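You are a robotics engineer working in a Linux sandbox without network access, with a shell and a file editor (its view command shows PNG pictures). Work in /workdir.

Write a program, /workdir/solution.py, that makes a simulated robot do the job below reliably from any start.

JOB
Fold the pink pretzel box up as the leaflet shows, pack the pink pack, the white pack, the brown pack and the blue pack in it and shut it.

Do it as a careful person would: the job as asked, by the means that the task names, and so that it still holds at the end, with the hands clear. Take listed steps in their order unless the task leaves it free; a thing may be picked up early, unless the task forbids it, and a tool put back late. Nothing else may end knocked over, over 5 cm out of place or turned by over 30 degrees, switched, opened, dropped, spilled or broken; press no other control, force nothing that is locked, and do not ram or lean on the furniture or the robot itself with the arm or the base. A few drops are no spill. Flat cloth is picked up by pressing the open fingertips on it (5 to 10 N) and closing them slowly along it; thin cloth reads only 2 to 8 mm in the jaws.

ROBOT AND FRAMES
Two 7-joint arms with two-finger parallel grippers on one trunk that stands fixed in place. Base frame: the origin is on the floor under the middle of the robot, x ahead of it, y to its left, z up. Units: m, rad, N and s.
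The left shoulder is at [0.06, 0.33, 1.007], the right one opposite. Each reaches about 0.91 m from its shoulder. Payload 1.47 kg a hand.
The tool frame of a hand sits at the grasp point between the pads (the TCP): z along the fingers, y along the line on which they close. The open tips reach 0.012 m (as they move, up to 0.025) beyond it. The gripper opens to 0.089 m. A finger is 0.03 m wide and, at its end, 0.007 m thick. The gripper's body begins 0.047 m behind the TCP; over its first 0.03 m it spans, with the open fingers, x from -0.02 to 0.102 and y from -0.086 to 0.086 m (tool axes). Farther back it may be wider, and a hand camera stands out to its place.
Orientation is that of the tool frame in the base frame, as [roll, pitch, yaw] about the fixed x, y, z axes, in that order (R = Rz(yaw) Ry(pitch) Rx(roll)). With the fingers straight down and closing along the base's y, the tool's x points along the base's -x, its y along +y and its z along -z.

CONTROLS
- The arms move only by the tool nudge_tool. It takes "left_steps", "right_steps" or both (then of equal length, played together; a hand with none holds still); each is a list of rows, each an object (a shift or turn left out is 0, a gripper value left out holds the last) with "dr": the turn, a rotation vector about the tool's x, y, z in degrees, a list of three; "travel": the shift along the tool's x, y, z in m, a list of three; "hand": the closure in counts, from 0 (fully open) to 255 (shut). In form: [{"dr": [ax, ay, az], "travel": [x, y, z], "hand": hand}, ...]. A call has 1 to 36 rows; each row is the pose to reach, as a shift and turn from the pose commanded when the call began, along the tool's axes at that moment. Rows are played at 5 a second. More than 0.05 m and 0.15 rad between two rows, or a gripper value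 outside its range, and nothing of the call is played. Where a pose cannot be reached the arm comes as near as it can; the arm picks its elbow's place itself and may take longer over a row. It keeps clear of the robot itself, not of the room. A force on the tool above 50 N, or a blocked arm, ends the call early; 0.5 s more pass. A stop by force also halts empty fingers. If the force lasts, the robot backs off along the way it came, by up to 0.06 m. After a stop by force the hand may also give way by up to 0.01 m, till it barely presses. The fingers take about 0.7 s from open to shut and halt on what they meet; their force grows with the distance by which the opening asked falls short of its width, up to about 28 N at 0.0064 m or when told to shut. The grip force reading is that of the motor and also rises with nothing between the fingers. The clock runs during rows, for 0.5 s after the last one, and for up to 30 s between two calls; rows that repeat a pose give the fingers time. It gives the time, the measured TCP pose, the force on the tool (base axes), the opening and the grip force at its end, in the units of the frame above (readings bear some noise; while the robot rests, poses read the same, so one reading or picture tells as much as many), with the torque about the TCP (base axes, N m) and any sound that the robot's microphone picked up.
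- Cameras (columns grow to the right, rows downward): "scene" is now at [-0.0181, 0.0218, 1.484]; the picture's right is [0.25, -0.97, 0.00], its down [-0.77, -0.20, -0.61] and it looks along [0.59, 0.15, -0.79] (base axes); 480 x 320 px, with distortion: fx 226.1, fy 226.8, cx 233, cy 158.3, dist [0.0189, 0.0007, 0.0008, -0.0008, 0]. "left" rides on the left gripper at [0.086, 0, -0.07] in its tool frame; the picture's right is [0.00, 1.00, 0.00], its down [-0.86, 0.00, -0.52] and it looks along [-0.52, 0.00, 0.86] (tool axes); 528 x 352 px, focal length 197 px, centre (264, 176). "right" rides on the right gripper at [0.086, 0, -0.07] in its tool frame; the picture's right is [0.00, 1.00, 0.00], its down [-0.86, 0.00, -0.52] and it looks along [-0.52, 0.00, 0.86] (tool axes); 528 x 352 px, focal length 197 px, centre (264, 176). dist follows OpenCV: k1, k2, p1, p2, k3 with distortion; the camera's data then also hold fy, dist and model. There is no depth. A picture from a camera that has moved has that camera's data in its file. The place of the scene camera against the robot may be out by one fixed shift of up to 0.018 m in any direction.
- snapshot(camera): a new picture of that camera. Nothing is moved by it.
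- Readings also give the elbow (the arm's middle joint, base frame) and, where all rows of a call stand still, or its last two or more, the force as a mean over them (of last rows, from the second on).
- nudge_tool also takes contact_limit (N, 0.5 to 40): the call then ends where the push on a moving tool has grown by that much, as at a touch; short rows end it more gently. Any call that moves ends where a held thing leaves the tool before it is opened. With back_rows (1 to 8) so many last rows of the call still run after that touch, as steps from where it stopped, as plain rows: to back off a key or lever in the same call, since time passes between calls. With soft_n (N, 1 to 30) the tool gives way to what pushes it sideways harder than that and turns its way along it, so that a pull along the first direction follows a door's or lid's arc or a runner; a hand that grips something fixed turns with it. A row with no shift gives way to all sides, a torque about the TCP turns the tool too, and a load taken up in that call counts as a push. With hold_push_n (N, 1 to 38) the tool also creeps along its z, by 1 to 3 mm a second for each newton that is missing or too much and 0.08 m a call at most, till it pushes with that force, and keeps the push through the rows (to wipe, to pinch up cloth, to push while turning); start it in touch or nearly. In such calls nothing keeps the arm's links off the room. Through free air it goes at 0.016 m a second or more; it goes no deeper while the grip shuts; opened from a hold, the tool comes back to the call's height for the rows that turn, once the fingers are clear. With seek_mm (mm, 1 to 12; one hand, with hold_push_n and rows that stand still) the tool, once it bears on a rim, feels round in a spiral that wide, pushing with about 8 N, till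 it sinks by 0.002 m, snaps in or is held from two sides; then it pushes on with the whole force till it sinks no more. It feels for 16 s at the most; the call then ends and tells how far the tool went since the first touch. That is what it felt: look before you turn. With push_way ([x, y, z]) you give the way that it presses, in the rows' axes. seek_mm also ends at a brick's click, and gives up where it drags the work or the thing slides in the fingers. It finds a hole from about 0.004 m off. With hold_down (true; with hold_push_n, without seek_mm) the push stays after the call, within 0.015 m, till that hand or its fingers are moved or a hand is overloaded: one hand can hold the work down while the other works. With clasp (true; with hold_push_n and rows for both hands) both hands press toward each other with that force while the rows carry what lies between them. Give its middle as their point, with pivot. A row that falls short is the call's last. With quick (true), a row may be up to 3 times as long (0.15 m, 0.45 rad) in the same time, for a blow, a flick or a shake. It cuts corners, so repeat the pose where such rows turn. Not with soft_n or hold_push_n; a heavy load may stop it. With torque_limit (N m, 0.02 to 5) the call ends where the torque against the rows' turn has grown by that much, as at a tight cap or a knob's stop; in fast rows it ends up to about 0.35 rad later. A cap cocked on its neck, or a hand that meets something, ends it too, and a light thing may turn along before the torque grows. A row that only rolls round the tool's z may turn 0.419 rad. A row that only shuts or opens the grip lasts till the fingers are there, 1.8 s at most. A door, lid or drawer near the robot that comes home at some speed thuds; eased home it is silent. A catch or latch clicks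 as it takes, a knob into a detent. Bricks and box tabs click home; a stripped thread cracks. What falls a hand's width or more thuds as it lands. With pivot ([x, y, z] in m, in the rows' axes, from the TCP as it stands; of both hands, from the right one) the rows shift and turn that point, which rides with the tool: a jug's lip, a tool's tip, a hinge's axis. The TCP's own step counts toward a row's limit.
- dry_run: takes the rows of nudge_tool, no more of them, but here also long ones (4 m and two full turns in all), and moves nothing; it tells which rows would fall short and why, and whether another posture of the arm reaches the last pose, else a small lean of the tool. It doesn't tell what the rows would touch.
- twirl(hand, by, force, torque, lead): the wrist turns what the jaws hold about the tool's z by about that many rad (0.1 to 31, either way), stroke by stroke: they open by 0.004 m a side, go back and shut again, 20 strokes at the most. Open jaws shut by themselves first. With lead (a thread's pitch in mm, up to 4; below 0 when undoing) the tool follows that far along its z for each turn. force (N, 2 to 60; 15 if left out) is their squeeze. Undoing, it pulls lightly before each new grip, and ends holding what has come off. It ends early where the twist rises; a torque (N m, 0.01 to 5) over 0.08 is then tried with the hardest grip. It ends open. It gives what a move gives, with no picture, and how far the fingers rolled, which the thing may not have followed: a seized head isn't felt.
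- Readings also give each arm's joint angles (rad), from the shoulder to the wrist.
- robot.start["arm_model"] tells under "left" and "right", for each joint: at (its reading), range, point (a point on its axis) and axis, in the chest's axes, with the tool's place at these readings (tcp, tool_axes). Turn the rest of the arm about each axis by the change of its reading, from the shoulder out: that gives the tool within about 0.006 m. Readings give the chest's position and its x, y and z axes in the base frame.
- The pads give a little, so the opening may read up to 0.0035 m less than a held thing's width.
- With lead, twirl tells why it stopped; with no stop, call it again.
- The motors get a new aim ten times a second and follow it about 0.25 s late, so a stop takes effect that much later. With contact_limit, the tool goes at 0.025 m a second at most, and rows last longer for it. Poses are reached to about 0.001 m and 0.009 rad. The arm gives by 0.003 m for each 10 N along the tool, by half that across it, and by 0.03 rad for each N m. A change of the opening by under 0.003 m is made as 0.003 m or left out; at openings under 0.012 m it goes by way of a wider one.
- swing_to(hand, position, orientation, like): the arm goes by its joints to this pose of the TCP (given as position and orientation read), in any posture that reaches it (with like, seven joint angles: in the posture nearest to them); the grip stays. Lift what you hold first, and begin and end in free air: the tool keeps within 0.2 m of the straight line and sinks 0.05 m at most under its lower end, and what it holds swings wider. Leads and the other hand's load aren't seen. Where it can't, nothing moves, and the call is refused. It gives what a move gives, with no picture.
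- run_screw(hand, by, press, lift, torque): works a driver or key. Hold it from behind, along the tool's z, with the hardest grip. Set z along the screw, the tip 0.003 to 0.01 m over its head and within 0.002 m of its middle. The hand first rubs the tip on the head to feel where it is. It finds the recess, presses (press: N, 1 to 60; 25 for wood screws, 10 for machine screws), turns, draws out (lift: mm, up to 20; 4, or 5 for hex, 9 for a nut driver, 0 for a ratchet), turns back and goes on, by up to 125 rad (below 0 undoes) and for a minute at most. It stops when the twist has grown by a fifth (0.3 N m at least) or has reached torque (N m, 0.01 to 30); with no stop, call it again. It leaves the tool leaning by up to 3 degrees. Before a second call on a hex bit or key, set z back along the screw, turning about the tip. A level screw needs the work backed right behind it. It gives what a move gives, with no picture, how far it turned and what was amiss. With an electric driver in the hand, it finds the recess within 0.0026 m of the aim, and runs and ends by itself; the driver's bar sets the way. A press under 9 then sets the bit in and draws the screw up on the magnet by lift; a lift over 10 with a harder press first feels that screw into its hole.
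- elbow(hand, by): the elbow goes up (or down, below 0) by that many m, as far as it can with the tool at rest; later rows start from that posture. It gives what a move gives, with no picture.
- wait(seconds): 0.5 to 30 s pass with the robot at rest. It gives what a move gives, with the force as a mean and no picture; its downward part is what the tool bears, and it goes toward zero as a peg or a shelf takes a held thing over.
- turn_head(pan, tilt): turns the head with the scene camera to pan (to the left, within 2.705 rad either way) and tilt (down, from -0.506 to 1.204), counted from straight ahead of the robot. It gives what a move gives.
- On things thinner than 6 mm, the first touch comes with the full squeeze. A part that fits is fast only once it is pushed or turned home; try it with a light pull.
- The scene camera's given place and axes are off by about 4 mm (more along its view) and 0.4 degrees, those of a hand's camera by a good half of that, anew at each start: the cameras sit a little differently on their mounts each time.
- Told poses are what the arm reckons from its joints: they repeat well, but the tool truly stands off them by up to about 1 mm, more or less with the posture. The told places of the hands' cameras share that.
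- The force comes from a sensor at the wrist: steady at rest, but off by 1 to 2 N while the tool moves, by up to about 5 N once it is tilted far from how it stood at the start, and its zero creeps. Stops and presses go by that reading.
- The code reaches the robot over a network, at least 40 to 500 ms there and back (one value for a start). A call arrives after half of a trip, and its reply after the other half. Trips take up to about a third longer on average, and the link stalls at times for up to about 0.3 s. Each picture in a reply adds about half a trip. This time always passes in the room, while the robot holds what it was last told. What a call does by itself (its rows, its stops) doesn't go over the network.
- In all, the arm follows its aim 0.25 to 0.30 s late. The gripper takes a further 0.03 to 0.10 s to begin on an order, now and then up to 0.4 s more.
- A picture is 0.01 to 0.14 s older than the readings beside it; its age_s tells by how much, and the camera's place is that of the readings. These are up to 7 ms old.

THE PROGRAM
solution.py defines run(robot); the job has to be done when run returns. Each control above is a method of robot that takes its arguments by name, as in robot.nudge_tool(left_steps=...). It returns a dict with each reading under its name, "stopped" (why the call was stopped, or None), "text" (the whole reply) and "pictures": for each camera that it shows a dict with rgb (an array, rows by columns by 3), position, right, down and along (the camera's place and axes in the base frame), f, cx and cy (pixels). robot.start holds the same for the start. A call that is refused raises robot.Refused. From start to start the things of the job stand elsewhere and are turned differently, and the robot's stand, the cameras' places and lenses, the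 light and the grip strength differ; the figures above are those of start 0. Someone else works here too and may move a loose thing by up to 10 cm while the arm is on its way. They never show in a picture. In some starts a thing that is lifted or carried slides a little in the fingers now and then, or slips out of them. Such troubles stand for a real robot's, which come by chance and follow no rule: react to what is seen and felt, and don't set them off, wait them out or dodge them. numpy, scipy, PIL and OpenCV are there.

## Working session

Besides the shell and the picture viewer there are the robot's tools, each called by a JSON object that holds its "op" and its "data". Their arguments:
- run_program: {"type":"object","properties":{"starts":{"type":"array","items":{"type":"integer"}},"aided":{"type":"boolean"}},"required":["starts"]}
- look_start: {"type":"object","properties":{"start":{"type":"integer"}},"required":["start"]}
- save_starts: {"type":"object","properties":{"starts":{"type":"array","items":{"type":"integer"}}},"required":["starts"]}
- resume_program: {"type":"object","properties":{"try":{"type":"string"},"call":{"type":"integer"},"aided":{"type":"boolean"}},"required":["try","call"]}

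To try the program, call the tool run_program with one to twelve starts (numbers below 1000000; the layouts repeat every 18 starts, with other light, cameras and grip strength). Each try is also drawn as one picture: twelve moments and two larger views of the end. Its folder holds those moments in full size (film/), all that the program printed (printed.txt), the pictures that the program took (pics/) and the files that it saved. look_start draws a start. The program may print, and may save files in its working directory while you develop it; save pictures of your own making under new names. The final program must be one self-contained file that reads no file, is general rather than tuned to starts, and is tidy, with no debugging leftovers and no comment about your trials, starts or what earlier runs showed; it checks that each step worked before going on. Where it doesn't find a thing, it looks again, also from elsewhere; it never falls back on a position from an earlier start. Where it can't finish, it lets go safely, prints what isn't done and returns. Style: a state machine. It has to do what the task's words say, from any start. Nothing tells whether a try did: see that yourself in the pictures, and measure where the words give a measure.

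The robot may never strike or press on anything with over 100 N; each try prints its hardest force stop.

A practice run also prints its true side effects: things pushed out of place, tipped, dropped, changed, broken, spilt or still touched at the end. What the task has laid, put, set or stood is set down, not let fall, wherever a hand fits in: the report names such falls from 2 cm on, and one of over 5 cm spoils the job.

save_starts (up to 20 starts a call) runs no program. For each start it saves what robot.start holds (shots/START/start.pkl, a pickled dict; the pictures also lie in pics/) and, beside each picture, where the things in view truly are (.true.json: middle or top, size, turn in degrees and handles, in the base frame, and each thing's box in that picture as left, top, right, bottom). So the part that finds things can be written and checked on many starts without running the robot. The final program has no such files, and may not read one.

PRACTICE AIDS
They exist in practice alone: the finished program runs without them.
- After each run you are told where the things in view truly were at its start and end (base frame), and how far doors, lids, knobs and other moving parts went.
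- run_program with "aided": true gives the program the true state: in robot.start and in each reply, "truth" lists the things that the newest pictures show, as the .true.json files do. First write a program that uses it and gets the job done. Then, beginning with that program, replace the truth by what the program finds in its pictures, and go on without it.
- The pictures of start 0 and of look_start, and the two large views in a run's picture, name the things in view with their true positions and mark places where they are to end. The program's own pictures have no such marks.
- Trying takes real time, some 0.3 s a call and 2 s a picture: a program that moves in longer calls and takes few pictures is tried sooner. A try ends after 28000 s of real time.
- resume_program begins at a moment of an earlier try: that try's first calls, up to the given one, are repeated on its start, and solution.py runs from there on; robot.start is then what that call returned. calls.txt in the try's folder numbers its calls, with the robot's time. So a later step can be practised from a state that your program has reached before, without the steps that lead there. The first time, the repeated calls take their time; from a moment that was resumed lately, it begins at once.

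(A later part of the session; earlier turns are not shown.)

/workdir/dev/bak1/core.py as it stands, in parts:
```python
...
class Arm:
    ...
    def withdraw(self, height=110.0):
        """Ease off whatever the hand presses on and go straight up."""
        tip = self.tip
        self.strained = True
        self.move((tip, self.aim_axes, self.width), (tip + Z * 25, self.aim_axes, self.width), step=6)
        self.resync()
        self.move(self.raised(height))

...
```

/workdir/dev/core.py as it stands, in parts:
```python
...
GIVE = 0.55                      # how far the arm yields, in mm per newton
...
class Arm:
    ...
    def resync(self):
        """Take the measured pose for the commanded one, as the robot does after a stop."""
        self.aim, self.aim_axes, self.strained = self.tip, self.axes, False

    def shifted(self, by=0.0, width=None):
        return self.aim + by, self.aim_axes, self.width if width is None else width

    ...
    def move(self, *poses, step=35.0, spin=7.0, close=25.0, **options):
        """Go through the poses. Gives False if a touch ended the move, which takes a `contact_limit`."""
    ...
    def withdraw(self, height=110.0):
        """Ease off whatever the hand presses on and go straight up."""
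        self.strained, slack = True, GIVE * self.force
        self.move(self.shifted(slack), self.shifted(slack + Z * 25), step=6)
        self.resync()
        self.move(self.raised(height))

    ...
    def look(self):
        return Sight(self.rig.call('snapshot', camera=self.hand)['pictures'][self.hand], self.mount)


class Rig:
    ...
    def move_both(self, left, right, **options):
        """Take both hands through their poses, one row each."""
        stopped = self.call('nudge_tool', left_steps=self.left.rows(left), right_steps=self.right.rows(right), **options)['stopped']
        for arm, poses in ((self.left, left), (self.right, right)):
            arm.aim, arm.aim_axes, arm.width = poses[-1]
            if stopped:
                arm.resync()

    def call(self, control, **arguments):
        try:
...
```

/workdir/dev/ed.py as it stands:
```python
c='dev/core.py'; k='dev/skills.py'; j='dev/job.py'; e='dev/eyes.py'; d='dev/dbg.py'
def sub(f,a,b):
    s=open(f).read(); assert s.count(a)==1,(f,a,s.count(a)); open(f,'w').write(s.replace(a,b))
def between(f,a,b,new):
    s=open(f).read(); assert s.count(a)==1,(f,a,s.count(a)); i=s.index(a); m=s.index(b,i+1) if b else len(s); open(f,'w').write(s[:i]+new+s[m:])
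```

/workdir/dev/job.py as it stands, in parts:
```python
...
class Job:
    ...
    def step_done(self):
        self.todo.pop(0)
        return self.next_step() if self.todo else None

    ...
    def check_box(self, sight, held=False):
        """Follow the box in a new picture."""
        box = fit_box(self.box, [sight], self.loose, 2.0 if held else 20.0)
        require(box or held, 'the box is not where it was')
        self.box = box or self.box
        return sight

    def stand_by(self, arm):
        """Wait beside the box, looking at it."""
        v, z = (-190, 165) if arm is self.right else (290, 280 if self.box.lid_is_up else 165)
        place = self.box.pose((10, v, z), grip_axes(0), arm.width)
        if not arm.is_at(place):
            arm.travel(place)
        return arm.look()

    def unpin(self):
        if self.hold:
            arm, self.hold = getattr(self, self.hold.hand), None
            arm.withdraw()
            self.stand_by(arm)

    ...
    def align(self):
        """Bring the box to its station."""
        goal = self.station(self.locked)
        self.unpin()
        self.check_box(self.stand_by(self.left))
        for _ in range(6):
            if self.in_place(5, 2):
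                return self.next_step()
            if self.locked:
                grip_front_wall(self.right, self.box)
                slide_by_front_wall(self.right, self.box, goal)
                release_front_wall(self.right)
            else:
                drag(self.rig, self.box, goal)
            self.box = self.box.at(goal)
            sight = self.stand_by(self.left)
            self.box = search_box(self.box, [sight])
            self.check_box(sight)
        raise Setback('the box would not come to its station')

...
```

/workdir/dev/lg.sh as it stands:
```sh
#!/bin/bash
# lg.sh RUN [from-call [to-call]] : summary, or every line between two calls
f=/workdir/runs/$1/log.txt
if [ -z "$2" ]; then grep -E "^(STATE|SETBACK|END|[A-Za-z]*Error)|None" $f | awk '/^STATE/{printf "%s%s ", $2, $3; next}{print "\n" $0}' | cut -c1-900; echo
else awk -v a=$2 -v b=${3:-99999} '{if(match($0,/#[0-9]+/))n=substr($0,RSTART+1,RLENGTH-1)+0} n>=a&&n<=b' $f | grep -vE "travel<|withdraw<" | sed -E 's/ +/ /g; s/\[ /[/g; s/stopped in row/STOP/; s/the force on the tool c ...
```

{"op": "run_program", "data": {"starts": [18,19,20,21,22,23,24,25], "aided": true}}

```text
start 18: the program ran to its end; ended at 890 s after 513 calls; force stops 0; side effects: none; picture: runs/091_start18/film.png
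truly, at the start (base frame, m): pink pretzel box middle [0.529, 0.304, 0.741], turned -11.0 degrees; pink pack middle [0.572, 0.051, 0.75], turned -117.0 degrees; pink pretzel box inside top [0.529, 0.305, 0.742], turned -11.0 degrees; white pack middle [0.582, -0.062, 0.75], turned 173.0 degrees; brown pack middle [0.721, 0.142, 0.75], turned 111.0 degrees; blue pack middle [0.457, -0.044, 0.75], turned -59.0 degrees; pink pretzel box left side middle [0.42, 0.324, 0.741], turned to -0.0 degrees (shut 90.0, open 0.0); pink pretzel box left front ear middle [0.4, 0.212, 0.741], turned to -0.0 degrees (shut 90.0, open 0.0); pink pretzel box front wall middle [0.508, 0.191, 0.741], turned to -0.0 degrees (shut 90.0, open 0.0); pink pretzel box left back ear middle [0.442, 0.436, 0.741], turned to 0.0 degrees (shut 90.0, open 0.0); pink pretzel box wall top middle [0.503, 0.163, 0.741], turned to -0.0 degrees (shut 90.0, open 0.0); pink pretzel box back wall middle [0.55, 0.416, 0.741], turned to -0.0 degrees (shut 90.0, open 0.0); pink pretzel box inner wall middle [0.498, 0.134, 0.741], turned to -0.0 degrees (shut 90.0, open 0.0); pink pretzel box right side middle [0.638, 0.284, 0.741], turned to -0.0 degrees (shut 90.0, open 0.0); pink pretzel box right front ear middle [0.617, 0.172, 0.741], turned to -0.0 degrees (shut 90.0, open 0.0); pink pretzel box right back ear middle [0.658, 0.395, 0.741], turned to 0.0 degrees (shut 90.0, open 0.0)
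truly, at the end (base frame, m): pink pretzel box middle [0.531, 0.019, 0.741], turned 18.0 degrees; pink pretzel box wall top middle [0.558, -0.061, 0.795], turned to 84.4 degrees (shut 90.0, open 0.0); pink pretzel box front wall middle [0.559, -0.063, 0.768], turned to 89.5 degrees (shut 90.0, open 0.0); pink pretzel box inner wall middle [0.557, -0.059, 0.769], turned to 94.8 degrees (shut 90.0, open 0.0); pink pretzel box right front ear middle [0.61, -0.044, 0.768], turned to 89.6 degrees (shut 90.0, open 0.0); white tray middle [0.61, -0.24, 0.75], turned -90.0 degrees; pink pretzel box lid middle [0.53, 0.023, 0.792], turned to 92.1 degrees (shut 90.0, open 0.0); pink pretzel box right lid wing middle [0.607, 0.045, 0.77], turned to 90.9 degrees (shut 90.0, open 0.0); pink pretzel box right side middle [0.611, 0.046, 0.768], turned to 89.4 degrees (shut 90.0, open 0.0); pink pretzel box left side middle [0.452, -0.007, 0.768], turned to 89.4 degrees (shut 90.0, open 0.0); pink pretzel box back wall middle [0.504, 0.102, 0.768], turned to 90.0 degrees (shut 90.0, open 0.0); box leaflet middle [0.883, 0.189, 0.873], turned -89.0 degrees
truly, parts that move: pink pretzel box left side turns from 90 (shut) to 0 (open) degrees: -0 at the start, -0.1 to 145.2 on the way, 89.4 at the end; pink pretzel box left front ear turns from 90 (shut) to 0 (open) degrees: -0 at the start, -13.1 to 162.1 on the way, 89.6 at the end; pink pretzel box front wall turns from 90 (shut) to 0 (open) degrees: -0 at the start, -0 to 96.6 on the way, 89.5 at the end; pink pretzel box left back ear turns from 90 (shut) to 0 (open) degrees: 0 at the start, -13.1 to 172 on the way, 90.4 at the end; pink pretzel box wall top turns from 90 (shut) to 0 (open) degrees: -0 at the start, -0 to 88.3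 on the way, 84.4 at the end; pink pretzel box back wall turns from 90 (shut) to 0 (open) degrees: -0 at the start, -1.7 to 90.5 on the way, 90 at the end; pink pretzel box inner wall turns from 90 (shut) to 0 (open) degrees: -0 at the start, -0 to 108.7 on the way, 94.8 at the end; pink pretzel box right side turns from 90 (shut) to 0 (open) degrees: -0 at the start, -0 to 142.8 on the way, 89.4 at the end
fill: the box has moved
Done.

start 19: the program ran to its end; ended at 1107 s after 569 calls; force stops 0; side effects: none; picture: runs/091_start19/film.png
truly, at the start (base frame, m): pink pretzel box middle [0.543, 0.095, 0.741], turned 38.0 degrees; pink pack middle [0.421, -0.138, 0.75], turned -95.0 degrees; pink pretzel box inside top [0.542, 0.095, 0.742], turned 38.0 degrees; white pack middle [0.395, -0.265, 0.75], turned -103.0 degrees; brown pack middle [0.649, -0.163, 0.75], turned 68.0 degrees; blue pack middle [0.591, -0.254, 0.75], turned 101.0 degrees; pink pretzel box back wall middle [0.473, 0.185, 0.741], turned to -0.0 degrees (shut 90.0, open 0.0); pink pretzel box left back ear middle [0.386, 0.116, 0.741], turned to 0.0 degrees (shut 90.0, open 0.0); pink pretzel box left side middle [0.456, 0.027, 0.741], turned to -0.0 degrees (shut 90.0, open 0.0); white tray middle [0.51, -0.44, 0.75], turned -90.0 degrees; pink pretzel box lid middle [0.405, 0.272, 0.741], turned to 0.0 degrees (shut 90.0, open 0.0); pink pretzel box left lid wing middle [0.322, 0.212, 0.741], turned to 0.0 degrees (shut 90.0, open 0.0); pink pretzel box right back ear middle [0.56, 0.252, 0.741], turned to 0.0 degrees (shut 90.0, open 0.0); pink pretzel box right side middle [0.63, 0.163, 0.741], turned to -0.0 degrees (shut 90.0, open 0.0); pink pretzel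 box right lid wing middle [0.482, 0.337, 0.741], turned to 0.0 degrees (shut 90.0, open 0.0); pink pretzel box left front ear middle [0.526, -0.063, 0.741], turned to -0.0 degrees (shut 90.0, open 0.0)
truly, at the end (base frame, m): pink pretzel box middle [0.435, -0.017, 0.741], turned 18.0 degrees; pink pretzel box wall top middle [0.461, -0.098, 0.795], turned to 83.4 degrees (shut 90.0, open 0.0); pink pretzel box front wall middle [0.462, -0.1, 0.768], turned to 89.5 degrees (shut 90.0, open 0.0); pink pretzel box inner wall middle [0.46, -0.095, 0.769], turned to 95.8 degrees (shut 90.0, open 0.0); pink pretzel box lid flap middle [0.459, -0.092, 0.77], turned to 87.1 degrees (shut 90.0, open 0.0); pink pretzel box right front ear middle [0.512, -0.081, 0.768], turned to 89.6 degrees (shut 90.0, open 0.0); pink pretzel box lid middle [0.433, -0.012, 0.794], turned to 92.8 degrees (shut 90.0, open 0.0); pink pretzel box right lid wing middle [0.509, 0.009, 0.772], turned to 91.5 degrees (shut 90.0, open 0.0); pink pretzel box right side middle [0.514, 0.009, 0.768], turned to 90.3 degrees (shut 90.0, open 0.0); pink pretzel box left lid wing middle [0.358, -0.04, 0.772], turned to 90.6 degrees (shut 90.0, open 0.0); pink pretzel box left side middle [0.355, -0.043, 0.768], turned to 89.5 degrees (shut 90.0, open 0.0); white tray middle [0.51, -0.44, 0.75], turned -90.0 degrees; pink pretzel box back wall middle [0.407, 0.066, 0.768], turned to 88.0 degrees (shut 90.0, open 0.0); box leaflet middle [0.867, 0.028, 0.873], turned -91.0 degrees
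truly, parts that move: pink pretzel box back wall turns from 90 (shut) to 0 (open) degrees: -0 at the start, -3.2 to 90.5 on the way, 88 at the end; pink pretzel box left back ear turns from 90 (shut) to 0 (open) degrees: 0 at the start, -11.3 to 172 on the way, 92.4 at the end; pink pretzel box left side turns from 90 (shut) to 0 (open) degrees: -0 at the start, -0 to 144.3 on the way, 89.5 at the end; pink pretzel box lid turns from 90 (shut) to 0 (open) degrees: 0 at the start, 0 to 92.8 on the way, 92.8 at the end; pink pretzel box left lid wing turns from 90 (shut) to 0 (open) degrees: 0 at the start, 0 to 172 on the way, 90.6 at the end; pink pretzel box right back ear turns from 90 (shut) to 0 (open) degrees: 0 at the start, -11.6 to 172 on the way, 92.3 at the end; pink pretzel box right side turns from 90 (shut) to 0 (open) degrees: -0 at the start, -0 to 144.6 on the way, 90.3 at the end; pink pretzel box right lid wing turns from 90 (shut) to 0 (open) degrees: 0 at the start, 0 to 172 on the way, 91.5 at the end
fill: the box has moved
fill: the box has moved
Done.

start 20: the program ran to its end; ended at 922 s after 546 calls; force stops 0; side effects: none; picture: runs/091_start20/film.png
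truly, at the start (base frame, m): pink pretzel box middle [0.475, 0.174, 0.741], turned 18.0 degrees; pink pack middle [0.48, -0.075, 0.75], turned -88.0 degrees; pink pretzel box inside top [0.475, 0.176, 0.742], turned 18.0 degrees; white pack middle [0.436, -0.156, 0.75], turned -103.0 degrees; brown pack middle [0.651, -0.046, 0.75], turned -104.0 degrees; blue pack middle [0.625, -0.168, 0.75], turned -104.0 degrees; pink pretzel box back wall middle [0.44, 0.283, 0.741], turned to -0.0 degrees (shut 90.0, open 0.0); pink pretzel box left side middle [0.37, 0.141, 0.741], turned to -0.0 degrees (shut 90.0, open 0.0); pink pretzel box right side middle [0.58, 0.208, 0.741], turned to -0.0 degrees (shut 90.0, open 0.0); pink pretzel box left back ear middle [0.335, 0.249, 0.741], turned to 0.0 degrees (shut 90.0, open 0.0); pink pretzel box right back ear middle [0.545, 0.316, 0.741], turned to 0.0 degrees (shut 90.0, open 0.0); pink pretzel box front wall middle [0.51, 0.066, 0.741], turned to -0.0 degrees (shut 90.0, open 0.0); pink pretzel box lid middle [0.407, 0.388, 0.741], turned to -0.0 degrees (shut 90.0, open 0.0); pink pretzel box wall top middle [0.519, 0.038, 0.741], turned to -0.0 degrees (shut 90.0, open 0.0); pink pretzel box left front ear middle [0.405, 0.032, 0.741], turned to -0.0 degrees (shut 90.0, open 0.0); pink pretzel box right front ear middle [0.615, 0.099, 0.741], turned to -0.0 degrees (shut 90.0, open 0.0)
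truly, at the end (base frame, m): pink pretzel box wall top middle [0.508, -0.076, 0.795], turned to 83.1 degrees (shut 90.0, open 0.0); pink pretzel box front wall middle [0.509, -0.078, 0.768], turned to 89.5 degrees (shut 90.0, open 0.0); pink pretzel box inner wall middle [0.507, -0.073, 0.769], turned to 96.1 degrees (shut 90.0, open 0.0); pink pretzel box lid middle [0.48, 0.008, 0.792], turned to 92.1 degrees (shut 90.0, open 0.0); white tray middle [0.56, -0.34, 0.75], turned -90.0 degrees; pink pretzel box right lid wing middle [0.556, 0.031, 0.77], turned to 90.6 degrees (shut 90.0, open 0.0); pink pretzel box right side middle [0.56, 0.032, 0.768], turned to 90.2 degrees (shut 90.0, open 0.0); pink pretzel box left side middle [0.401, -0.022, 0.768], turned to 89.4 degrees (shut 90.0, open 0.0); pink pretzel box back wall middle [0.452, 0.087, 0.768], turned to 90.0 degrees (shut 90.0, open 0.0); box leaflet middle [0.862, 0.087, 0.873], turned -75.0 degrees
truly, parts that move: pink pretzel box back wall turns from 90 (shut) to 0 (open) degrees: -0 at the start, -2.2 to 90.5 on the way, 90 at the end; pink pretzel box left side turns from 90 (shut) to 0 (open) degrees: -0 at the start, -0 to 144.8 on the way, 89.4 at the end; pink pretzel box right side turns from 90 (shut) to 0 (open) degrees: -0 at the start, -0 to 143.4 on the way, 90.2 at the end; pink pretzel box left back ear turns from 90 (shut) to 0 (open) degrees: 0 at the start, -12 to 172 on the way, 90 at the end; pink pretzel box right back ear turns from 90 (shut) to 0 (open) degrees: 0 at the start, -9.1 to 172 on the way, 90 at the end; pink pretzel box front wall turns from 90 (shut) to 0 (open) degrees: -0 at the start, -0 to 96.4 on the way, 89.5 at the end; pink pretzel box lid turns from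 90 (shut) to 0 (open) degrees: -0 at the start, -0 to 92.1 on the way, 92.1 at the end; pink pretzel box wall top turns from 90 (shut) to 0 (open) degrees: -0 at the start, -0.1 to 88.3 on the way, 83.1 at the end
fill: the box has moved
fill: the box has moved
Done.

start 21: the program ran to its end; ended at 837 s after 498 calls; force stops 0; side effects: none; picture: runs/091_start21/film.png
truly, at the start (base frame, m): pink pretzel box middle [0.634, 0.12, 0.741], turned -27.0 degrees; pink pack middle [0.531, -0.15, 0.75], turned -164.0 degrees; pink pretzel box inside top [0.634, 0.121, 0.742], turned -27.0 degrees; white pack middle [0.539, -0.263, 0.75], turned -175.0 degrees; brown pack middle [0.728, -0.155, 0.75], turned -79.0 degrees; blue pack middle [0.699, -0.234, 0.75], turned -96.0 degrees; pink pretzel box left side middle [0.535, 0.17, 0.741], turned to -0.0 degrees (shut 90.0, open 0.0); pink pretzel box left front ear middle [0.484, 0.068, 0.741], turned to -0.0 degrees (shut 90.0, open 0.0); pink pretzel box left back ear middle [0.587, 0.271, 0.741], turned to 0.0 degrees (shut 90.0, open 0.0); pink pretzel box front wall middle [0.582, 0.018, 0.741], turned to -0.0 degrees (shut 90.0, open 0.0); pink pretzel box wall top middle [0.569, -0.008, 0.741], turned to -0.0 degrees (shut 90.0, open 0.0); pink pretzel box back wall middle [0.685, 0.222, 0.741], turned to -0.0 degrees (shut 90.0, open 0.0); pink pretzel box inner wall middle [0.556, -0.034, 0.741], turned to -0.0 degrees (shut 90.0, open 0.0); pink pretzel box right side middle [0.732, 0.07, 0.741], turned to -0.0 degrees (shut 90.0, open 0.0); pink pretzel box right front ear middle [0.681, -0.032, 0.741], turned to -0.0 degrees (shut 90.0, open 0.0); pink pretzel box left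 lid wing middle [0.647, 0.37, 0.741], turned to 0.0 degrees (shut 90.0, open 0.0)
truly, at the end (base frame, m): pink pretzel box wall top middle [0.61, -0.061, 0.795], turned to 84.6 degrees (shut 90.0, open 0.0); pink pretzel box front wall middle [0.611, -0.064, 0.768], turned to 89.5 degrees (shut 90.0, open 0.0); pink pretzel box inner wall middle [0.609, -0.059, 0.769], turned to 94.6 degrees (shut 90.0, open 0.0); pink pretzel box lid middle [0.582, 0.023, 0.792], turned to 92.5 degrees (shut 90.0, open 0.0); pink pretzel box right lid wing middle [0.659, 0.045, 0.77], turned to 89.8 degrees (shut 90.0, open 0.0); pink pretzel box right side middle [0.663, 0.045, 0.768], turned to 90.4 degrees (shut 90.0, open 0.0); pink pretzel box left side middle [0.504, -0.007, 0.768], turned to 89.4 degrees (shut 90.0, open 0.0); pink pretzel box back wall middle [0.557, 0.102, 0.768], turned to 89.5 degrees (shut 90.0, open 0.0); white tray middle [0.66, -0.44, 0.75], turned -90.0 degrees; box leaflet middle [0.94, 0.03, 0.873], turned -103.0 degrees; fountain auger middle [0.78, 0.52, 0.815], turned -90.0 degrees; small fountain tier middle [0.675, 0.57, 0.753], turned -90.0 degrees
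truly, parts that move: pink pretzel box left side turns from 90 (shut) to 0 (open) degrees: -0 at the start, -0.1 to 142.9 on the way, 89.4 at the end; pink pretzel box left front ear turns from 90 (shut) to 0 (open) degrees: -0 at the start, -8.6 to 165.9 on the way, 89.6 at the end; pink pretzel box left back ear turns from 90 (shut) to 0 (open) degrees: 0 at the start, -8.6 to 172 on the way, 91 at the end; pink pretzel box front wall turns from 90 (shut) to 0 (open) degrees: -0 at the start, -0 to 96.4 on the way, 89.5 at the end; pink pretzel box wall top turns from 90 (shut) to 0 (open) degrees: -0 at the start, -0.1 to 88.4 on the way, 84.6 at the end; pink pretzel box back wall turns from 90 (shut) to 0 (open) degrees: -0 at the start, -2.5 to 90.5 on the way, 89.5 at the end; pink pretzel box inner wall turns from 90 (shut) to 0 (open) degrees: -0 at the start, -0 to 107.6 on the way, 94.6 at the end; pink pretzel box right side turns from 90 (shut) to 0 (open) degrees: -0 at the start, -0 to 141.3 on the way, 90.4 at the end
fill: the box has moved
fill: the right hand lost what it held
Done.

start 22: the program ran to its end; ended at 806 s after 497 calls; force stops 0; side effects: none; picture: runs/091_start22/film.png
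truly, at the start (base frame, m): pink pretzel box middle [0.502, 0.188, 0.741], turned -10.0 degrees; pink pack middle [0.423, -0.148, 0.75], turned 108.0 degrees; pink pretzel box inside top [0.502, 0.19, 0.742], turned -10.0 degrees; white pack middle [0.672, -0.209, 0.75], turned -157.0 degrees; brown pack middle [0.612, -0.057, 0.75], turned -7.0 degrees; blue pack middle [0.563, -0.175, 0.75], turned -71.0 degrees; pink pretzel box left side middle [0.393, 0.208, 0.741], turned to -0.0 degrees (shut 90.0, open 0.0); pink pretzel box front wall middle [0.482, 0.076, 0.741], turned to -0.0 degrees (shut 90.0, open 0.0); pink pretzel box left front ear middle [0.373, 0.096, 0.741], turned to -0.0 degrees (shut 90.0, open 0.0); pink pretzel box back wall middle [0.523, 0.301, 0.741], turned to -0.0 degrees (shut 90.0, open 0.0); pink pretzel box wall top middle [0.476, 0.047, 0.741], turned to -0.0 degrees (shut 90.0, open 0.0); pink pretzel box left back ear middle [0.414, 0.32, 0.741], turned to 0.0 degrees (shut 90.0, open 0.0); pink pretzel box right side middle [0.611, 0.168, 0.741], turned to -0.0 degrees (shut 90.0, open 0.0); pink pretzel box inner wall middle [0.471, 0.019, 0.741], turned to -0.0 degrees (shut 90.0, open 0.0); pink pretzel box right front ear middle [0.59, 0.056, 0.741], turned to -0.0 degrees (shut 90.0, open 0.0); pink pretzel box right back ear middle [0.631, 0.28, 0.741], turned to 0.0 degrees (shut 90.0, open 0.0)
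truly, at the end (base frame, m): pink pretzel box wall top middle [0.46, -0.097, 0.795], turned to 84.4 degrees (shut 90.0, open 0.0); pink pretzel box front wall middle [0.46, -0.099, 0.768], turned to 89.5 degrees (shut 90.0, open 0.0); pink pretzel box inner wall middle [0.459, -0.094, 0.769], turned to 94.8 degrees (shut 90.0, open 0.0); white tray middle [0.51, -0.34, 0.75], turned -90.0 degrees; pink pretzel box lid middle [0.433, -0.012, 0.792], turned to 92.1 degrees (shut 90.0, open 0.0); pink pretzel box right lid wing middle [0.51, 0.009, 0.77], turned to 90.0 degrees (shut 90.0, open 0.0); pink pretzel box right side middle [0.514, 0.009, 0.768], turned to 90.3 degrees (shut 90.0, open 0.0); pink pretzel box left lid wing middle [0.357, -0.039, 0.77], turned to 89.3 degrees (shut 90.0, open 0.0); pink pretzel box left side middle [0.354, -0.041, 0.768], turned to 89.4 degrees (shut 90.0, open 0.0); pink pretzel box back wall middle [0.408, 0.067, 0.768], turned to 90.0 degrees (shut 90.0, open 0.0)
truly, parts that move: pink pretzel box left side turns from 90 (shut) to 0 (open) degrees: -0 at the start, -0 to 144.6 on the way, 89.4 at the end; pink pretzel box front wall turns from 90 (shut) to 0 (open) degrees: -0 at the start, -0 to 96.6 on the way, 89.5 at the end; pink pretzel box left front ear turns from 90 (shut) to 0 (open) degrees: -0 at the start, -11.9 to 164 on the way, 89.6 at the end; pink pretzel box back wall turns from 90 (shut) to 0 (open) degrees: -0 at the start, -2.4 to 90.5 on the way, 90 at the end; pink pretzel box wall top turns from 90 (shut) to 0 (open) degrees: -0 at the start, -0 to 88.3 on the way, 84.4 at the end; pink pretzel box left back ear turns from 90 (shut) to 0 (open) degrees: 0 at the start, -11.8 to 172 on the way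, 90.2 at the end; pink pretzel box right side turns from 90 (shut) to 0 (open) degrees: -0 at the start, -0 to 144.2 on the way, 90.3 at the end; pink pretzel box inner wall turns from 90 (shut) to 0 (open) degrees: -0 at the start, -0 to 108.1 on the way, 94.8 at the end
fill: the box has moved
Done.

start 23: the program ran to its end; ended at 859 s after 517 calls; force stops 0; side effects: none; picture: runs/091_start23/film.png
truly, at the start (base frame, m): pink pretzel box middle [0.558, 0.169, 0.741], turned -6.0 degrees; pink pack middle [0.46, -0.017, 0.752], turned 82.0 degrees; pink pretzel box inside top [0.558, 0.17, 0.742], turned -6.0 degrees; white pack middle [0.556, -0.144, 0.75], turned -37.0 degrees; brown pack middle [0.683, -0.051, 0.75], turned -103.0 degrees; blue pack middle [0.785, -0.077, 0.75], turned -50.0 degrees; pink pretzel box left side middle [0.448, 0.181, 0.741], turned to 0.0 degrees (shut 90.0, open 0.0); pink pretzel box left front ear middle [0.436, 0.067, 0.741], turned to 0.0 degrees (shut 90.0, open 0.0); pink pretzel box left back ear middle [0.46, 0.293, 0.741], turned to 0.0 degrees (shut 90.0, open 0.0); pink pretzel box inner wall middle [0.54, -0.002, 0.741], turned to -0.0 degrees (shut 90.0, open 0.0); pink pretzel box front wall middle [0.546, 0.056, 0.741], turned to -0.0 degrees (shut 90.0, open 0.0); pink pretzel box back wall middle [0.569, 0.283, 0.741], turned to 0.0 degrees (shut 90.0, open 0.0); pink pretzel box wall top middle [0.543, 0.026, 0.741], turned to -0.0 degrees (shut 90.0, open 0.0); white tray middle [0.61, -0.34, 0.75], turned -90.0 degrees; pink pretzel box left lid wing middle [0.48, 0.407, 0.741], turned to 0.0 degrees (shut 90.0, open 0.0); pink pretzel box right side middle [0.668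, 0.158, 0.741], turned to -0.0 degrees (shut 90.0, open 0.0)
truly, at the end (base frame, m): pink pretzel box wall top middle [0.558, -0.061, 0.795], turned to 84.3 degrees (shut 90.0, open 0.0); pink pretzel box front wall middle [0.559, -0.063, 0.768], turned to 89.5 degrees (shut 90.0, open 0.0); pink pretzel box inner wall middle [0.557, -0.059, 0.769], turned to 94.9 degrees (shut 90.0, open 0.0); pink pretzel box lid middle [0.531, 0.023, 0.792], turned to 92.1 degrees (shut 90.0, open 0.0); pink pretzel box right lid wing middle [0.608, 0.045, 0.77], turned to 90.6 degrees (shut 90.0, open 0.0); white tray middle [0.61, -0.34, 0.75], turned -90.0 degrees; pink pretzel box right side middle [0.611, 0.045, 0.768], turned to 90.5 degrees (shut 90.0, open 0.0); pink pretzel box left side middle [0.452, -0.006, 0.768], turned to 89.4 degrees (shut 90.0, open 0.0); pink pretzel box back wall middle [0.505, 0.103, 0.768], turned to 90.0 degrees (shut 90.0, open 0.0)
truly, parts that move: pink pretzel box left side turns from 90 (shut) to 0 (open) degrees: 0 at the start, 0 to 144.3 on the way, 89.4 at the end; pink pretzel box left front ear turns from 90 (shut) to 0 (open) degrees: 0 at the start, -11.3 to 163.7 on the way, 89.6 at the end; pink pretzel box left back ear turns from 90 (shut) to 0 (open) degrees: 0 at the start, -11.3 to 172 on the way, 90.2 at the end; pink pretzel box inner wall turns from 90 (shut) to 0 (open) degrees: -0 at the start, -0 to 107.2 on the way, 94.9 at the end; pink pretzel box front wall turns from 90 (shut) to 0 (open) degrees: -0 at the start, -0 to 96.3 on the way, 89.5 at the end; pink pretzel box back wall turns from 90 (shut) to 0 (open) degrees: 0 at the start, -1.9 to 90.5 on the way, 90 at the end; pink pretzel box wall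 top turns from 90 (shut) to 0 (open) degrees: -0 at the start, -0 to 88.3 on the way, 84.3 at the end; pink pretzel box left lid wing turns from 90 (shut) to 0 (open) degrees: 0 at the start, -0.4 to 172 on the way, 89 at the end
fill: the box has moved
Done.

start 24: the program ran to its end; ended at 968 s after 517 calls; force stops 0; side effects: none; picture: runs/091_start24/film.png
truly, at the start (base frame, m): pink pretzel box middle [0.459, 0.251, 0.741], turned 15.0 degrees; pink pack middle [0.372, 0.011, 0.75], turned -150.0 degrees; pink pretzel box inside top [0.459, 0.252, 0.742], turned 15.0 degrees; white pack middle [0.387, -0.109, 0.75], turned -71.0 degrees; brown pack middle [0.482, -0.025, 0.75], turned -97.0 degrees; blue pack middle [0.652, -0.03, 0.75], turned 96.0 degrees; pink pretzel box back wall middle [0.43, 0.362, 0.741], turned to -0.0 degrees (shut 90.0, open 0.0); pink pretzel box right side middle [0.566, 0.279, 0.741], turned to -0.0 degrees (shut 90.0, open 0.0); pink pretzel box left side middle [0.352, 0.223, 0.741], turned to -0.0 degrees (shut 90.0, open 0.0); pink pretzel box right back ear middle [0.537, 0.389, 0.741], turned to 0.0 degrees (shut 90.0, open 0.0); pink pretzel box left back ear middle [0.324, 0.333, 0.741], turned to 0.0 degrees (shut 90.0, open 0.0); pink pretzel box front wall middle [0.488, 0.141, 0.741], turned to -0.0 degrees (shut 90.0, open 0.0); pink pretzel box wall top middle [0.496, 0.112, 0.741], turned to -0.0 degrees (shut 90.0, open 0.0); pink pretzel box right front ear middle [0.595, 0.169, 0.741], turned to -0.0 degrees (shut 90.0, open 0.0); pink pretzel box left front ear middle [0.381, 0.113, 0.741], turned to -0.0 degrees (shut 90.0, open 0.0); pink pretzel box lid middle [0.402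, 0.469, 0.741], turned to 0.0 degrees (shut 90.0, open 0.0)
truly, at the end (base frame, m): pink pretzel box wall top middle [0.461, -0.098, 0.795], turned to 84.3 degrees (shut 90.0, open 0.0); pink pretzel box front wall middle [0.461, -0.1, 0.768], turned to 89.5 degrees (shut 90.0, open 0.0); pink pretzel box inner wall middle [0.46, -0.095, 0.769], turned to 94.9 degrees (shut 90.0, open 0.0); white tray middle [0.51, -0.29, 0.75], turned -90.0 degrees; pink pretzel box lid middle [0.433, -0.013, 0.792], turned to 93.1 degrees (shut 90.0, open 0.0); pink pretzel box right lid wing middle [0.51, 0.009, 0.77], turned to 90.5 degrees (shut 90.0, open 0.0); pink pretzel box right side middle [0.513, 0.009, 0.768], turned to 90.3 degrees (shut 90.0, open 0.0); pink pretzel box left side middle [0.355, -0.043, 0.768], turned to 89.5 degrees (shut 90.0, open 0.0); pink pretzel box back wall middle [0.407, 0.066, 0.768], turned to 89.0 degrees (shut 90.0, open 0.0)
truly, parts that move: pink pretzel box back wall turns from 90 (shut) to 0 (open) degrees: -0 at the start, -2.4 to 90.5 on the way, 89 at the end; pink pretzel box right side turns from 90 (shut) to 0 (open) degrees: -0 at the start, -0 to 141.9 on the way, 90.3 at the end; pink pretzel box left side turns from 90 (shut) to 0 (open) degrees: -0 at the start, -0 to 143.5 on the way, 89.5 at the end; pink pretzel box right back ear turns from 90 (shut) to 0 (open) degrees: 0 at the start, -6.7 to 172 on the way, 91.8 at the end; pink pretzel box left back ear turns from 90 (shut) to 0 (open) degrees: 0 at the start, -9.7 to 172 on the way, 92.3 at the end; pink pretzel box front wall turns from 90 (shut) to 0 (open) degrees: -0 at the start, -0 to 96.4 on the way, 89.5 at the end; pink pretzel box wall top turns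 from 90 (shut) to 0 (open) degrees: -0 at the start, -0.1 to 88.4 on the way, 84.3 at the end; pink pretzel box right front ear turns from 90 (shut) to 0 (open) degrees: -0 at the start, -6.7 to 163 on the way, 89.6 at the end
fill: the box has moved
Done.

start 25: the program ran to its end; ended at 839 s after 510 calls; force stops 0; side effects: none; picture: runs/091_start25/film.png
truly, at the start (base frame, m): pink pretzel box middle [0.465, 0.055, 0.741], turned 6.0 degrees; pink pack middle [0.476, -0.217, 0.75], turned -96.0 degrees; pink pretzel box inside top [0.465, 0.056, 0.742], turned 6.0 degrees; white pack middle [0.384, -0.176, 0.75], turned 12.0 degrees; brown pack middle [0.593, -0.194, 0.75], turned 177.0 degrees; blue pack middle [0.692, -0.148, 0.75], turned -115.0 degrees; pink pretzel box left side middle [0.355, 0.044, 0.741], turned to -0.0 degrees (shut 90.0, open 0.0); pink pretzel box left front ear middle [0.366, -0.069, 0.741], turned to 0.0 degrees (shut 90.0, open 0.0); pink pretzel box left back ear middle [0.344, 0.157, 0.741], turned to 0.0 degrees (shut 90.0, open 0.0); pink pretzel box front wall middle [0.476, -0.059, 0.741], turned to -0.0 degrees (shut 90.0, open 0.0); pink pretzel box back wall middle [0.454, 0.168, 0.741], turned to -0.0 degrees (shut 90.0, open 0.0); pink pretzel box wall top middle [0.479, -0.088, 0.741], turned to -0.0 degrees (shut 90.0, open 0.0); pink pretzel box inner wall middle [0.481, -0.117, 0.741], turned to -0.0 degrees (shut 90.0, open 0.0); pink pretzel box right side middle [0.575, 0.065, 0.741], turned to 0.0 degrees (shut 90.0, open 0.0); white tray middle [0.56, -0.44, 0.75], turned -90.0 degrees; pink pretzel box right front ear middle [0.586, -0.048, 0.741], turned to -0.0 degrees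 (shut 90.0, open 0.0)
truly, at the end (base frame, m): pink pretzel box middle [0.483, 0.005, 0.741], turned 18.0 degrees; pink pretzel box wall top middle [0.509, -0.076, 0.795], turned to 84.5 degrees (shut 90.0, open 0.0); pink pretzel box front wall middle [0.51, -0.078, 0.768], turned to 89.5 degrees (shut 90.0, open 0.0); pink pretzel box inner wall middle [0.509, -0.074, 0.769], turned to 94.7 degrees (shut 90.0, open 0.0); pink pretzel box lid middle [0.482, 0.008, 0.792], turned to 92.2 degrees (shut 90.0, open 0.0); pink pretzel box right lid wing middle [0.559, 0.03, 0.77], turned to 90.7 degrees (shut 90.0, open 0.0); pink pretzel box right side middle [0.562, 0.03, 0.768], turned to 90.1 degrees (shut 90.0, open 0.0); pink pretzel box left side middle [0.403, -0.021, 0.768], turned to 89.4 degrees (shut 90.0, open 0.0); pink pretzel box back wall middle [0.456, 0.087, 0.768], turned to 89.9 degrees (shut 90.0, open 0.0); white tray middle [0.56, -0.44, 0.75], turned -90.0 degrees; small fountain tier middle [0.575, 0.57, 0.753], turned -90.0 degrees; box leaflet middle [0.847, 0.154, 0.873], turned -80.0 degrees
truly, parts that move: pink pretzel box left side turns from 90 (shut) to 0 (open) degrees: -0 at the start, -0 to 145.1 on the way, 89.4 at the end; pink pretzel box left front ear turns from 90 (shut) to 0 (open) degrees: 0 at the start, -12.8 to 164 on the way, 89.6 at the end; pink pretzel box left back ear turns from 90 (shut) to 0 (open) degrees: 0 at the start, -12.8 to 172 on the way, 90.5 at the end; pink pretzel box front wall turns from 90 (shut) to 0 (open) degrees: -0 at the start, -0 to 95.4 on the way, 89.5 at the end; pink pretzel box back wall turns from 90 (shut) to 0 (open) degrees: -0 at the start, -2.8 to 90.5 on the way, 89.9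 at the end; pink pretzel box wall top turns from 90 (shut) to 0 (open) degrees: -0 at the start, -0.1 to 88.3 on the way, 84.5 at the end; pink pretzel box inner wall turns from 90 (shut) to 0 (open) degrees: -0 at the start, -0 to 109.4 on the way, 94.7 at the end; pink pretzel box right side turns from 90 (shut) to 0 (open) degrees: 0 at the start, 0 to 143.2 on the way, 90.1 at the end
fill: the box has moved
Done.
```

```bash
cd /workdir && for s in 18 19 20 21 22 23 24 25; do echo "== $s"; grep -B4 "SETBACK fill the box" runs/091_start$s/log.txt | grep -E "FIT" | cut -c1-150;  done; dev/lg.sh 091_start25 | cut -c1-500
```

```text
== 18
  FIT [54] [516 9 17.1] 0.93 err [0.7 0.1] -0.0 fl=78(78) fbe=90(90) fw=91 nbe=95(90) nw=90 
== 19
  FIT [54] [422 -27 17.6] 0.92 err [0.5 0.4] 0.2 fl=79(79) fbe=90(92) fw=92 nbe=95(93) nw=90 
  FIT [78] [444 -29 17.7] 0.89 err [0.9 0.2] 0.4 fl=80(78) fbe=89(92) fw=93 nbe=98(92) nw=87 
== 20
  FIT [52] [469 -6 18.4] 0.92 err [1.4 1. ] 0.6 fl=78(77) fbe=90(90) fw=91 nbe=94(91) nw=90 
  FIT [76] [487 -18 10.8] 0.89 err [1.1 0. ] 0.2 fl=78(77) fbe=92(90) fw=92 nbe=97(88) nw=89 
== 21
  FIT [48] [567 10 17.2] 0.93 err [-1.  -0.6] -0.3 fl=80(79) fbe=90(91) fw=90 nbe=96(91) nw=89 
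== 22
  FIT [52] [420 -26 16.8] 0.93 err [-0.8  0.2] -0.3 fl=77(76) fbe=90(92) fw=90 nbe=95(90) nw=88 
== 23
  FIT [54] [519 8 16.6] 0.92 err [-1.5 -0. ] -0.1 fl=79(79) fbe=89(90) fw=90 nbe=96(90) nw=88 
== 24
  FIT [57] [421 -30 17.2] 0.92 err [-0.6  0.3] 0.3 fl=77(76) fbe=90(92) fw=90 nbe=96(92) nw=89 
== 25
  FIT [52] [468 -8 17.5] 0.92 err [-0.6 -0.4] 0.1 fl=78(78) fbe=90(92) fw=91 nbe=95(90) nw=89 
survey#0 clear#13 clear#25 clear#38 clear#51 align#51 fold_sides#99 fold_ears#139 raise_front#182 lock_front#190 align#243 raise_back#255 fold_wings#299 fill#349 
SETBACK fill the box has moved
survey#372 clear#380 align#380 fill#391 fill#414 fill#437 fill#460 shut#477 
END 838.6 []
```

```bash
cd /workdir && dev/lg.sh 091_start25 304 352 | grep -E "FIT|r move|STATE" | cut -c1-140; awk '/#34[4-9] /' runs/091_start25/log.txt | sed -E 's/ +/ /g' | cut -c1-140; echo; awk '/#34[4-9] /' runs/089_start14/log.txt | sed -E 's/ +/ /g' | cut -c1-140;  dev/lg.sh 091_start25 222 243 | cut -c1-120;  grep -E "withdraw" runs/091_start25/log.txt | awk '{n=substr($1,2)+0} n>222&&n<243' | sed -E 's/ +/ /g' | cut -c1-140
```

```text
 FIT [42] [473 -1 17.5] 0.94 err [-0.2 0.4] -0.2 bw=3 li=22(24) fl=33(32) fbe=89 nbe=95 
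 FIT [43] [473 -1 17.5] 0.91 err [0.1 0.3] 0.0 bw=3(1) li=23(24) fl=33(32) fbe=90(92) nbe=95(91) 
 #308 t522 r move<apply [0.3 185.4 70. ] F[0.2 -0.1 0.3] w0.0 
 #309 t525 r move<lower [-0.2 185. 9.5] F[-0.2 0.4 0.5] w0.0 li=8 
 #310 t527 r move<press [0.9 185.5 2.2] F[-4. -2.2 12.7] w0.0 li=0 
 #311 t528 r move<settle_on [-0.5 184.3 2.4] F[3. 2.2 8.8] w0.0 
 #312 t530 r move<press [-0.6 184.2 1.9] F[-4.8 -3.4 24.7] w0.0 
 #313 t531 r move<settle_on [-0.7 184.1 2. ] F[2.6 2.7 20.2] w0.0 
 #314 t532 r move<press [-0.7 184.2 1.9] F[0.7 1.2 24.8] w0.0 
 FIT [44] [473 -2 17.5] 0.92 err [-0.3 -0. ] -0.1 bw=1(-0) li=-1(0) fl=31(32) fbe=90(92) nbe=95(90) 
 FIT [45] [473 -2 17.6] 0.88 err [-0.8 0.3] -0.2 fl=30(32) fbe=90(92) fw=92(91) nbe=95(90) 
 FIT [46] [473 -2 17.2] 0.79 err [-0.2 0. ] -0.2 fl=29(32) fbe=90(92) fw=91(91) nbe=95(90) nw=88(90) 
 FIT [47] [472 -2 17.3] 0.87 err [-0.8 -0.2] -0.1 fl=77(78) fbe=90(92) fw=91(91) nbe=95(90) nw=90(90) 
 #346 t597 r move<withdraw [-7.1 181.7 19.9] F[-0.2 0.1 -0.1] w0.0 
 #347 t598 r move<withdraw [-7.5 181. 110. ] F[-0.3 0.1 -0.1] w0.0 
STATE fill #349 t600
 #351 t604 r move<travel [-77.5 -197.6 105.8] F[-0.8 0.2 -0.5] w64.1 
 #344 t595 l stand_by<fold_wings [ 9.7 290.2 164.8] F[ 0.2 0.2 -0.4] w88.8 
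 #346 t597 r move<withdraw [ -7.1 181.7 19.9] F[-0.2 0.1 -0.1] w0.0 
 #347 t598 r move<withdraw [ -7.5 181. 110. ] F[-0.3 0.1 -0.1] w0.0 
 #348 t600 r stand_by<unpin [ 10.2 -190.4 165.4] F[-0.5 -0.2 -0.5] w0.0 
STATE fill #349 t600

 #344 t605 l stand_by<fold_wings [ 9.6 290.1 165.3] F[ 0.1 -0. -0.4] w88.5 
 #346 t608 r move<withdraw [ -0.1 185.2 18.3] F[-0.3 0.1 -0.3] w0.0 
 #347 t609 r move<withdraw [ -0.1 185. 109.7] F[ 0.1 0.2 -0.5] w0.0 
 #348 t610 r stand_by<unpin [ 10.3 -191.1 165.8] F[-0.3 -0.7 -0.2] w0.0 
STATE fill #349 t610
 #222 t368 r move<travel [54.8 -209.3 44.7] F[0.1 0.2 0.4] w0.0 
 #223 t370 r move<roll_inner_wall [54. -161.8 45. ] F[0.3 0.3 0.3] w0.0 
 #224 t376 r move<roll_inner_wall [54.7 -82.9 20.9] F[-0.2 -1.4 3.5] w6.4 wt=71 iw=109 fw=90 nfe=90 
 #225 t377 r move<roll_inner_wall [54.7 -82.9 20.4] F[-1.1 -2.2 5.8] w6.4 
 #226 t379 l move<withdraw [-4.8 89.8 54. ] F[0.5 0.2 0.7] w88.5 STOP 5 (left hand): the held thing left the tool; the c
 #227 t380 l move<withdraw [-4.9 90. 66.4] F[0.4 0.3 0.3] w88.5 
 #228 t381 l move<withdraw [-4.5 89.9 85.5] F[0.6 0.2 0.3] w88.5 
 #230 t383 l move<press_tabs [-70.7 24.4 111.7] F[0.4 0.3 0.3] w0.0 
 #231 t385 l move<press_tabs [-67.1 -85.8 74.3] F[0.4 0.3 0.5] w0.0 
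 #232 t386 l move<lower [-66.7 -85.6 62.5] F[0. -0.1 0. ] w0.0 
 #233 t388 l move<press [-66.3 -86.1 56.8] F[-3.6 1. 9.6] w0.0 
 #234 t391 l move<press [-66. -86.8 56.6] F[-5.8 3.3 19.8] w0.0 
 #235 t392 r move<press_tabs [54.5 -82.9 21.4] F[-0.2 -0.1 -0.5] w16.5 wt=86 iw=93 
 #236 t394 l move<press [-65. -89. 55.8] F[-4.6 0.1 19.1] w0.0 bw=-3 click, click
 #237 t396 l move<withdraw [-70.1 -85.4 81.7] F[-0.2 -0.3 -0.1] w0.0 bw=-0 
 #238 t397 l move<withdraw [-70.1 -85.4 81.4] F[-0.2 -0.3 -0.2] w0.0 
 #239 t398 l move<press_tabs [-68.6 25.2 99.1] F[-0. -0.2 -0.2] w0.0 
 #240 t399 r move<release_front_wall [54.7 -82.7 20.6] F[-0.1 0.1 -0.5] w30.5 
 #241 t401 r move<release_front_wall [54.8 -83.1 113.2] F[-0.1 -0. -0.7] w30.5 
 #242 t402 r stand_by<lock_front [10.6 -190.3 165.4] F[-0.1 0.2 -0.6] w30.5 
STATE align #243 t402
 #226 t379 l move<withdraw [-4.8 89.8 54. ] F[0.5 0.2 0.7] w88.5 stopped in row 5 (left hand): the held thing left the tool; the commanded p
 #227 t380 l move<withdraw [-4.9 90. 66.4] F[0.4 0.3 0.3] w88.5 
 #228 t381 l move<withdraw [-4.5 89.9 85.5] F[0.6 0.2 0.3] w88.5 
 #237 t396 l move<withdraw [-70.1 -85.4 81.7] F[-0.2 -0.3 -0.1] w0.0 bw=-0 
 #238 t397 l move<withdraw [-70.1 -85.4 81.4] F[-0.2 -0.3 -0.2] w0.0 
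```

```bash
cd /workdir && cat > /tmp/e4.py <<'EOF'
exec(open('dev/ed.py').read())
sub(c,'''        self.strained, slack = True, GIVE * self.force
        self.move(self.shifted(slack), self.shifted(slack + Z * 25), step=6)
''','''        tip = self.tip
        self.strained = True
        self.move((tip, self.aim_axes, self.width), (tip + Z * 25, self.aim_axes, self.width), step=6)
''')
sub(c,'''            if stopped:
                arm.resync()

    def call''','''            if stopped or np.linalg.norm(arm.tip - arm.aim) > 15:
                arm.resync()

    def call''')
sub(j,'''        self.stand_by(self.left)
        self.unpin()
        return self.step_done()
''','''        self.stand_by(self.left)
        self.unpin()
        self.check_box(self.left.look())
        return self.step_done()
''')
EOF
python3 /tmp/e4.py; for s in 18 19 20 21 22 23 24 25; do echo "== $s"; dev/lg.sh 091_start$s | cut -c1-420 | grep -v "^$"; done
```

```text
== 18
survey#0 clear#13 clear#25 clear#38 clear#51 clear#64 clear#77 align#77 fold_sides#110 fold_ears#139 raise_front#182 lock_front#190 align#242 raise_back#254 fold_wings#298 fill#348 
SETBACK fill the box has moved
survey#371 clear#383 align#383 fill#394 fill#417 fill#440 fill#463 shut#480 
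END 889.6 []
== 19
survey#0 clear#18 clear#30 clear#43 align#43 fold_sides#106 fold_ears#145 raise_front#188 lock_front#196 align#248 raise_back#260 fold_wings#304 fill#364 
SETBACK fill the box has moved
survey#387 clear#399 align#399 fill#410 fill#433 fill#456 fill#479 
SETBACK fill the box has moved
survey#501 clear#508 align#508 fill#519 shut#536 
END 1106.5 []
== 20
survey#0 clear#14 clear#26 clear#39 clear#45 clear#57 align#57 fold_sides#90 fold_ears#119 raise_front#162 lock_front#170 align#222 raise_back#234 fold_wings#278 fill#328 
SETBACK fill the box has moved
survey#351 clear#363 align#363 fill#374 fill#397 fill#420 fill#443 
SETBACK fill the box has moved
survey#465 clear#472 clear#484 align#484 fill#496 shut#513 
END 922.0 []
== 21
survey#0 clear#14 clear#26 clear#39 align#39 fold_sides#72 fold_ears#102 raise_front#145 lock_front#153 align#205 raise_back#217 fold_wings#261 fill#312 
SETBACK fill the box has moved
survey#335 clear#343 align#343 fill#354 fill#377 fill#400 fill#423 
SETBACK fill the right hand lost what it held
survey#438 clear#445 align#445 fill#447 shut#464 
END 836.7 []
== 22
survey#0 clear#14 clear#26 clear#39 clear#52 clear#65 align#65 fold_sides#98 fold_ears#127 raise_front#170 lock_front#178 align#230 raise_back#242 fold_wings#286 fill#336 
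SETBACK fill the box has moved
survey#359 clear#367 align#367 fill#377 fill#401 fill#424 fill#447 shut#464 
END 806.2 []
== 23
survey#0 clear#13 clear#25 clear#38 clear#51 clear#64 clear#77 align#77 fold_sides#110 fold_ears#140 raise_front#183 lock_front#191 align#243 raise_back#255 fold_wings#299 fill#349 
SETBACK fill the box has moved
survey#372 clear#388 align#388 fill#398 fill#421 fill#444 fill#467 shut#484 
END 859.0 []
== 24
survey#0 clear#13 clear#25 clear#38 clear#44 clear#47 clear#58 clear#71 clear#84 align#84 fold_sides#117 fold_ears#147 raise_front#190 lock_front#198 align#250 raise_back#262 fold_wings#306 fill#356 
SETBACK fill the box has moved
survey#379 clear#387 align#387 fill#398 fill#421 fill#444 fill#467 shut#484 
END 967.9 []
== 25
survey#0 clear#13 clear#25 clear#38 clear#51 align#51 fold_sides#99 fold_ears#139 raise_front#182 lock_front#190 align#243 raise_back#255 fold_wings#299 fill#349 
SETBACK fill the box has moved
survey#372 clear#380 align#380 fill#391 fill#414 fill#437 fill#460 shut#477 
END 838.6 []
```

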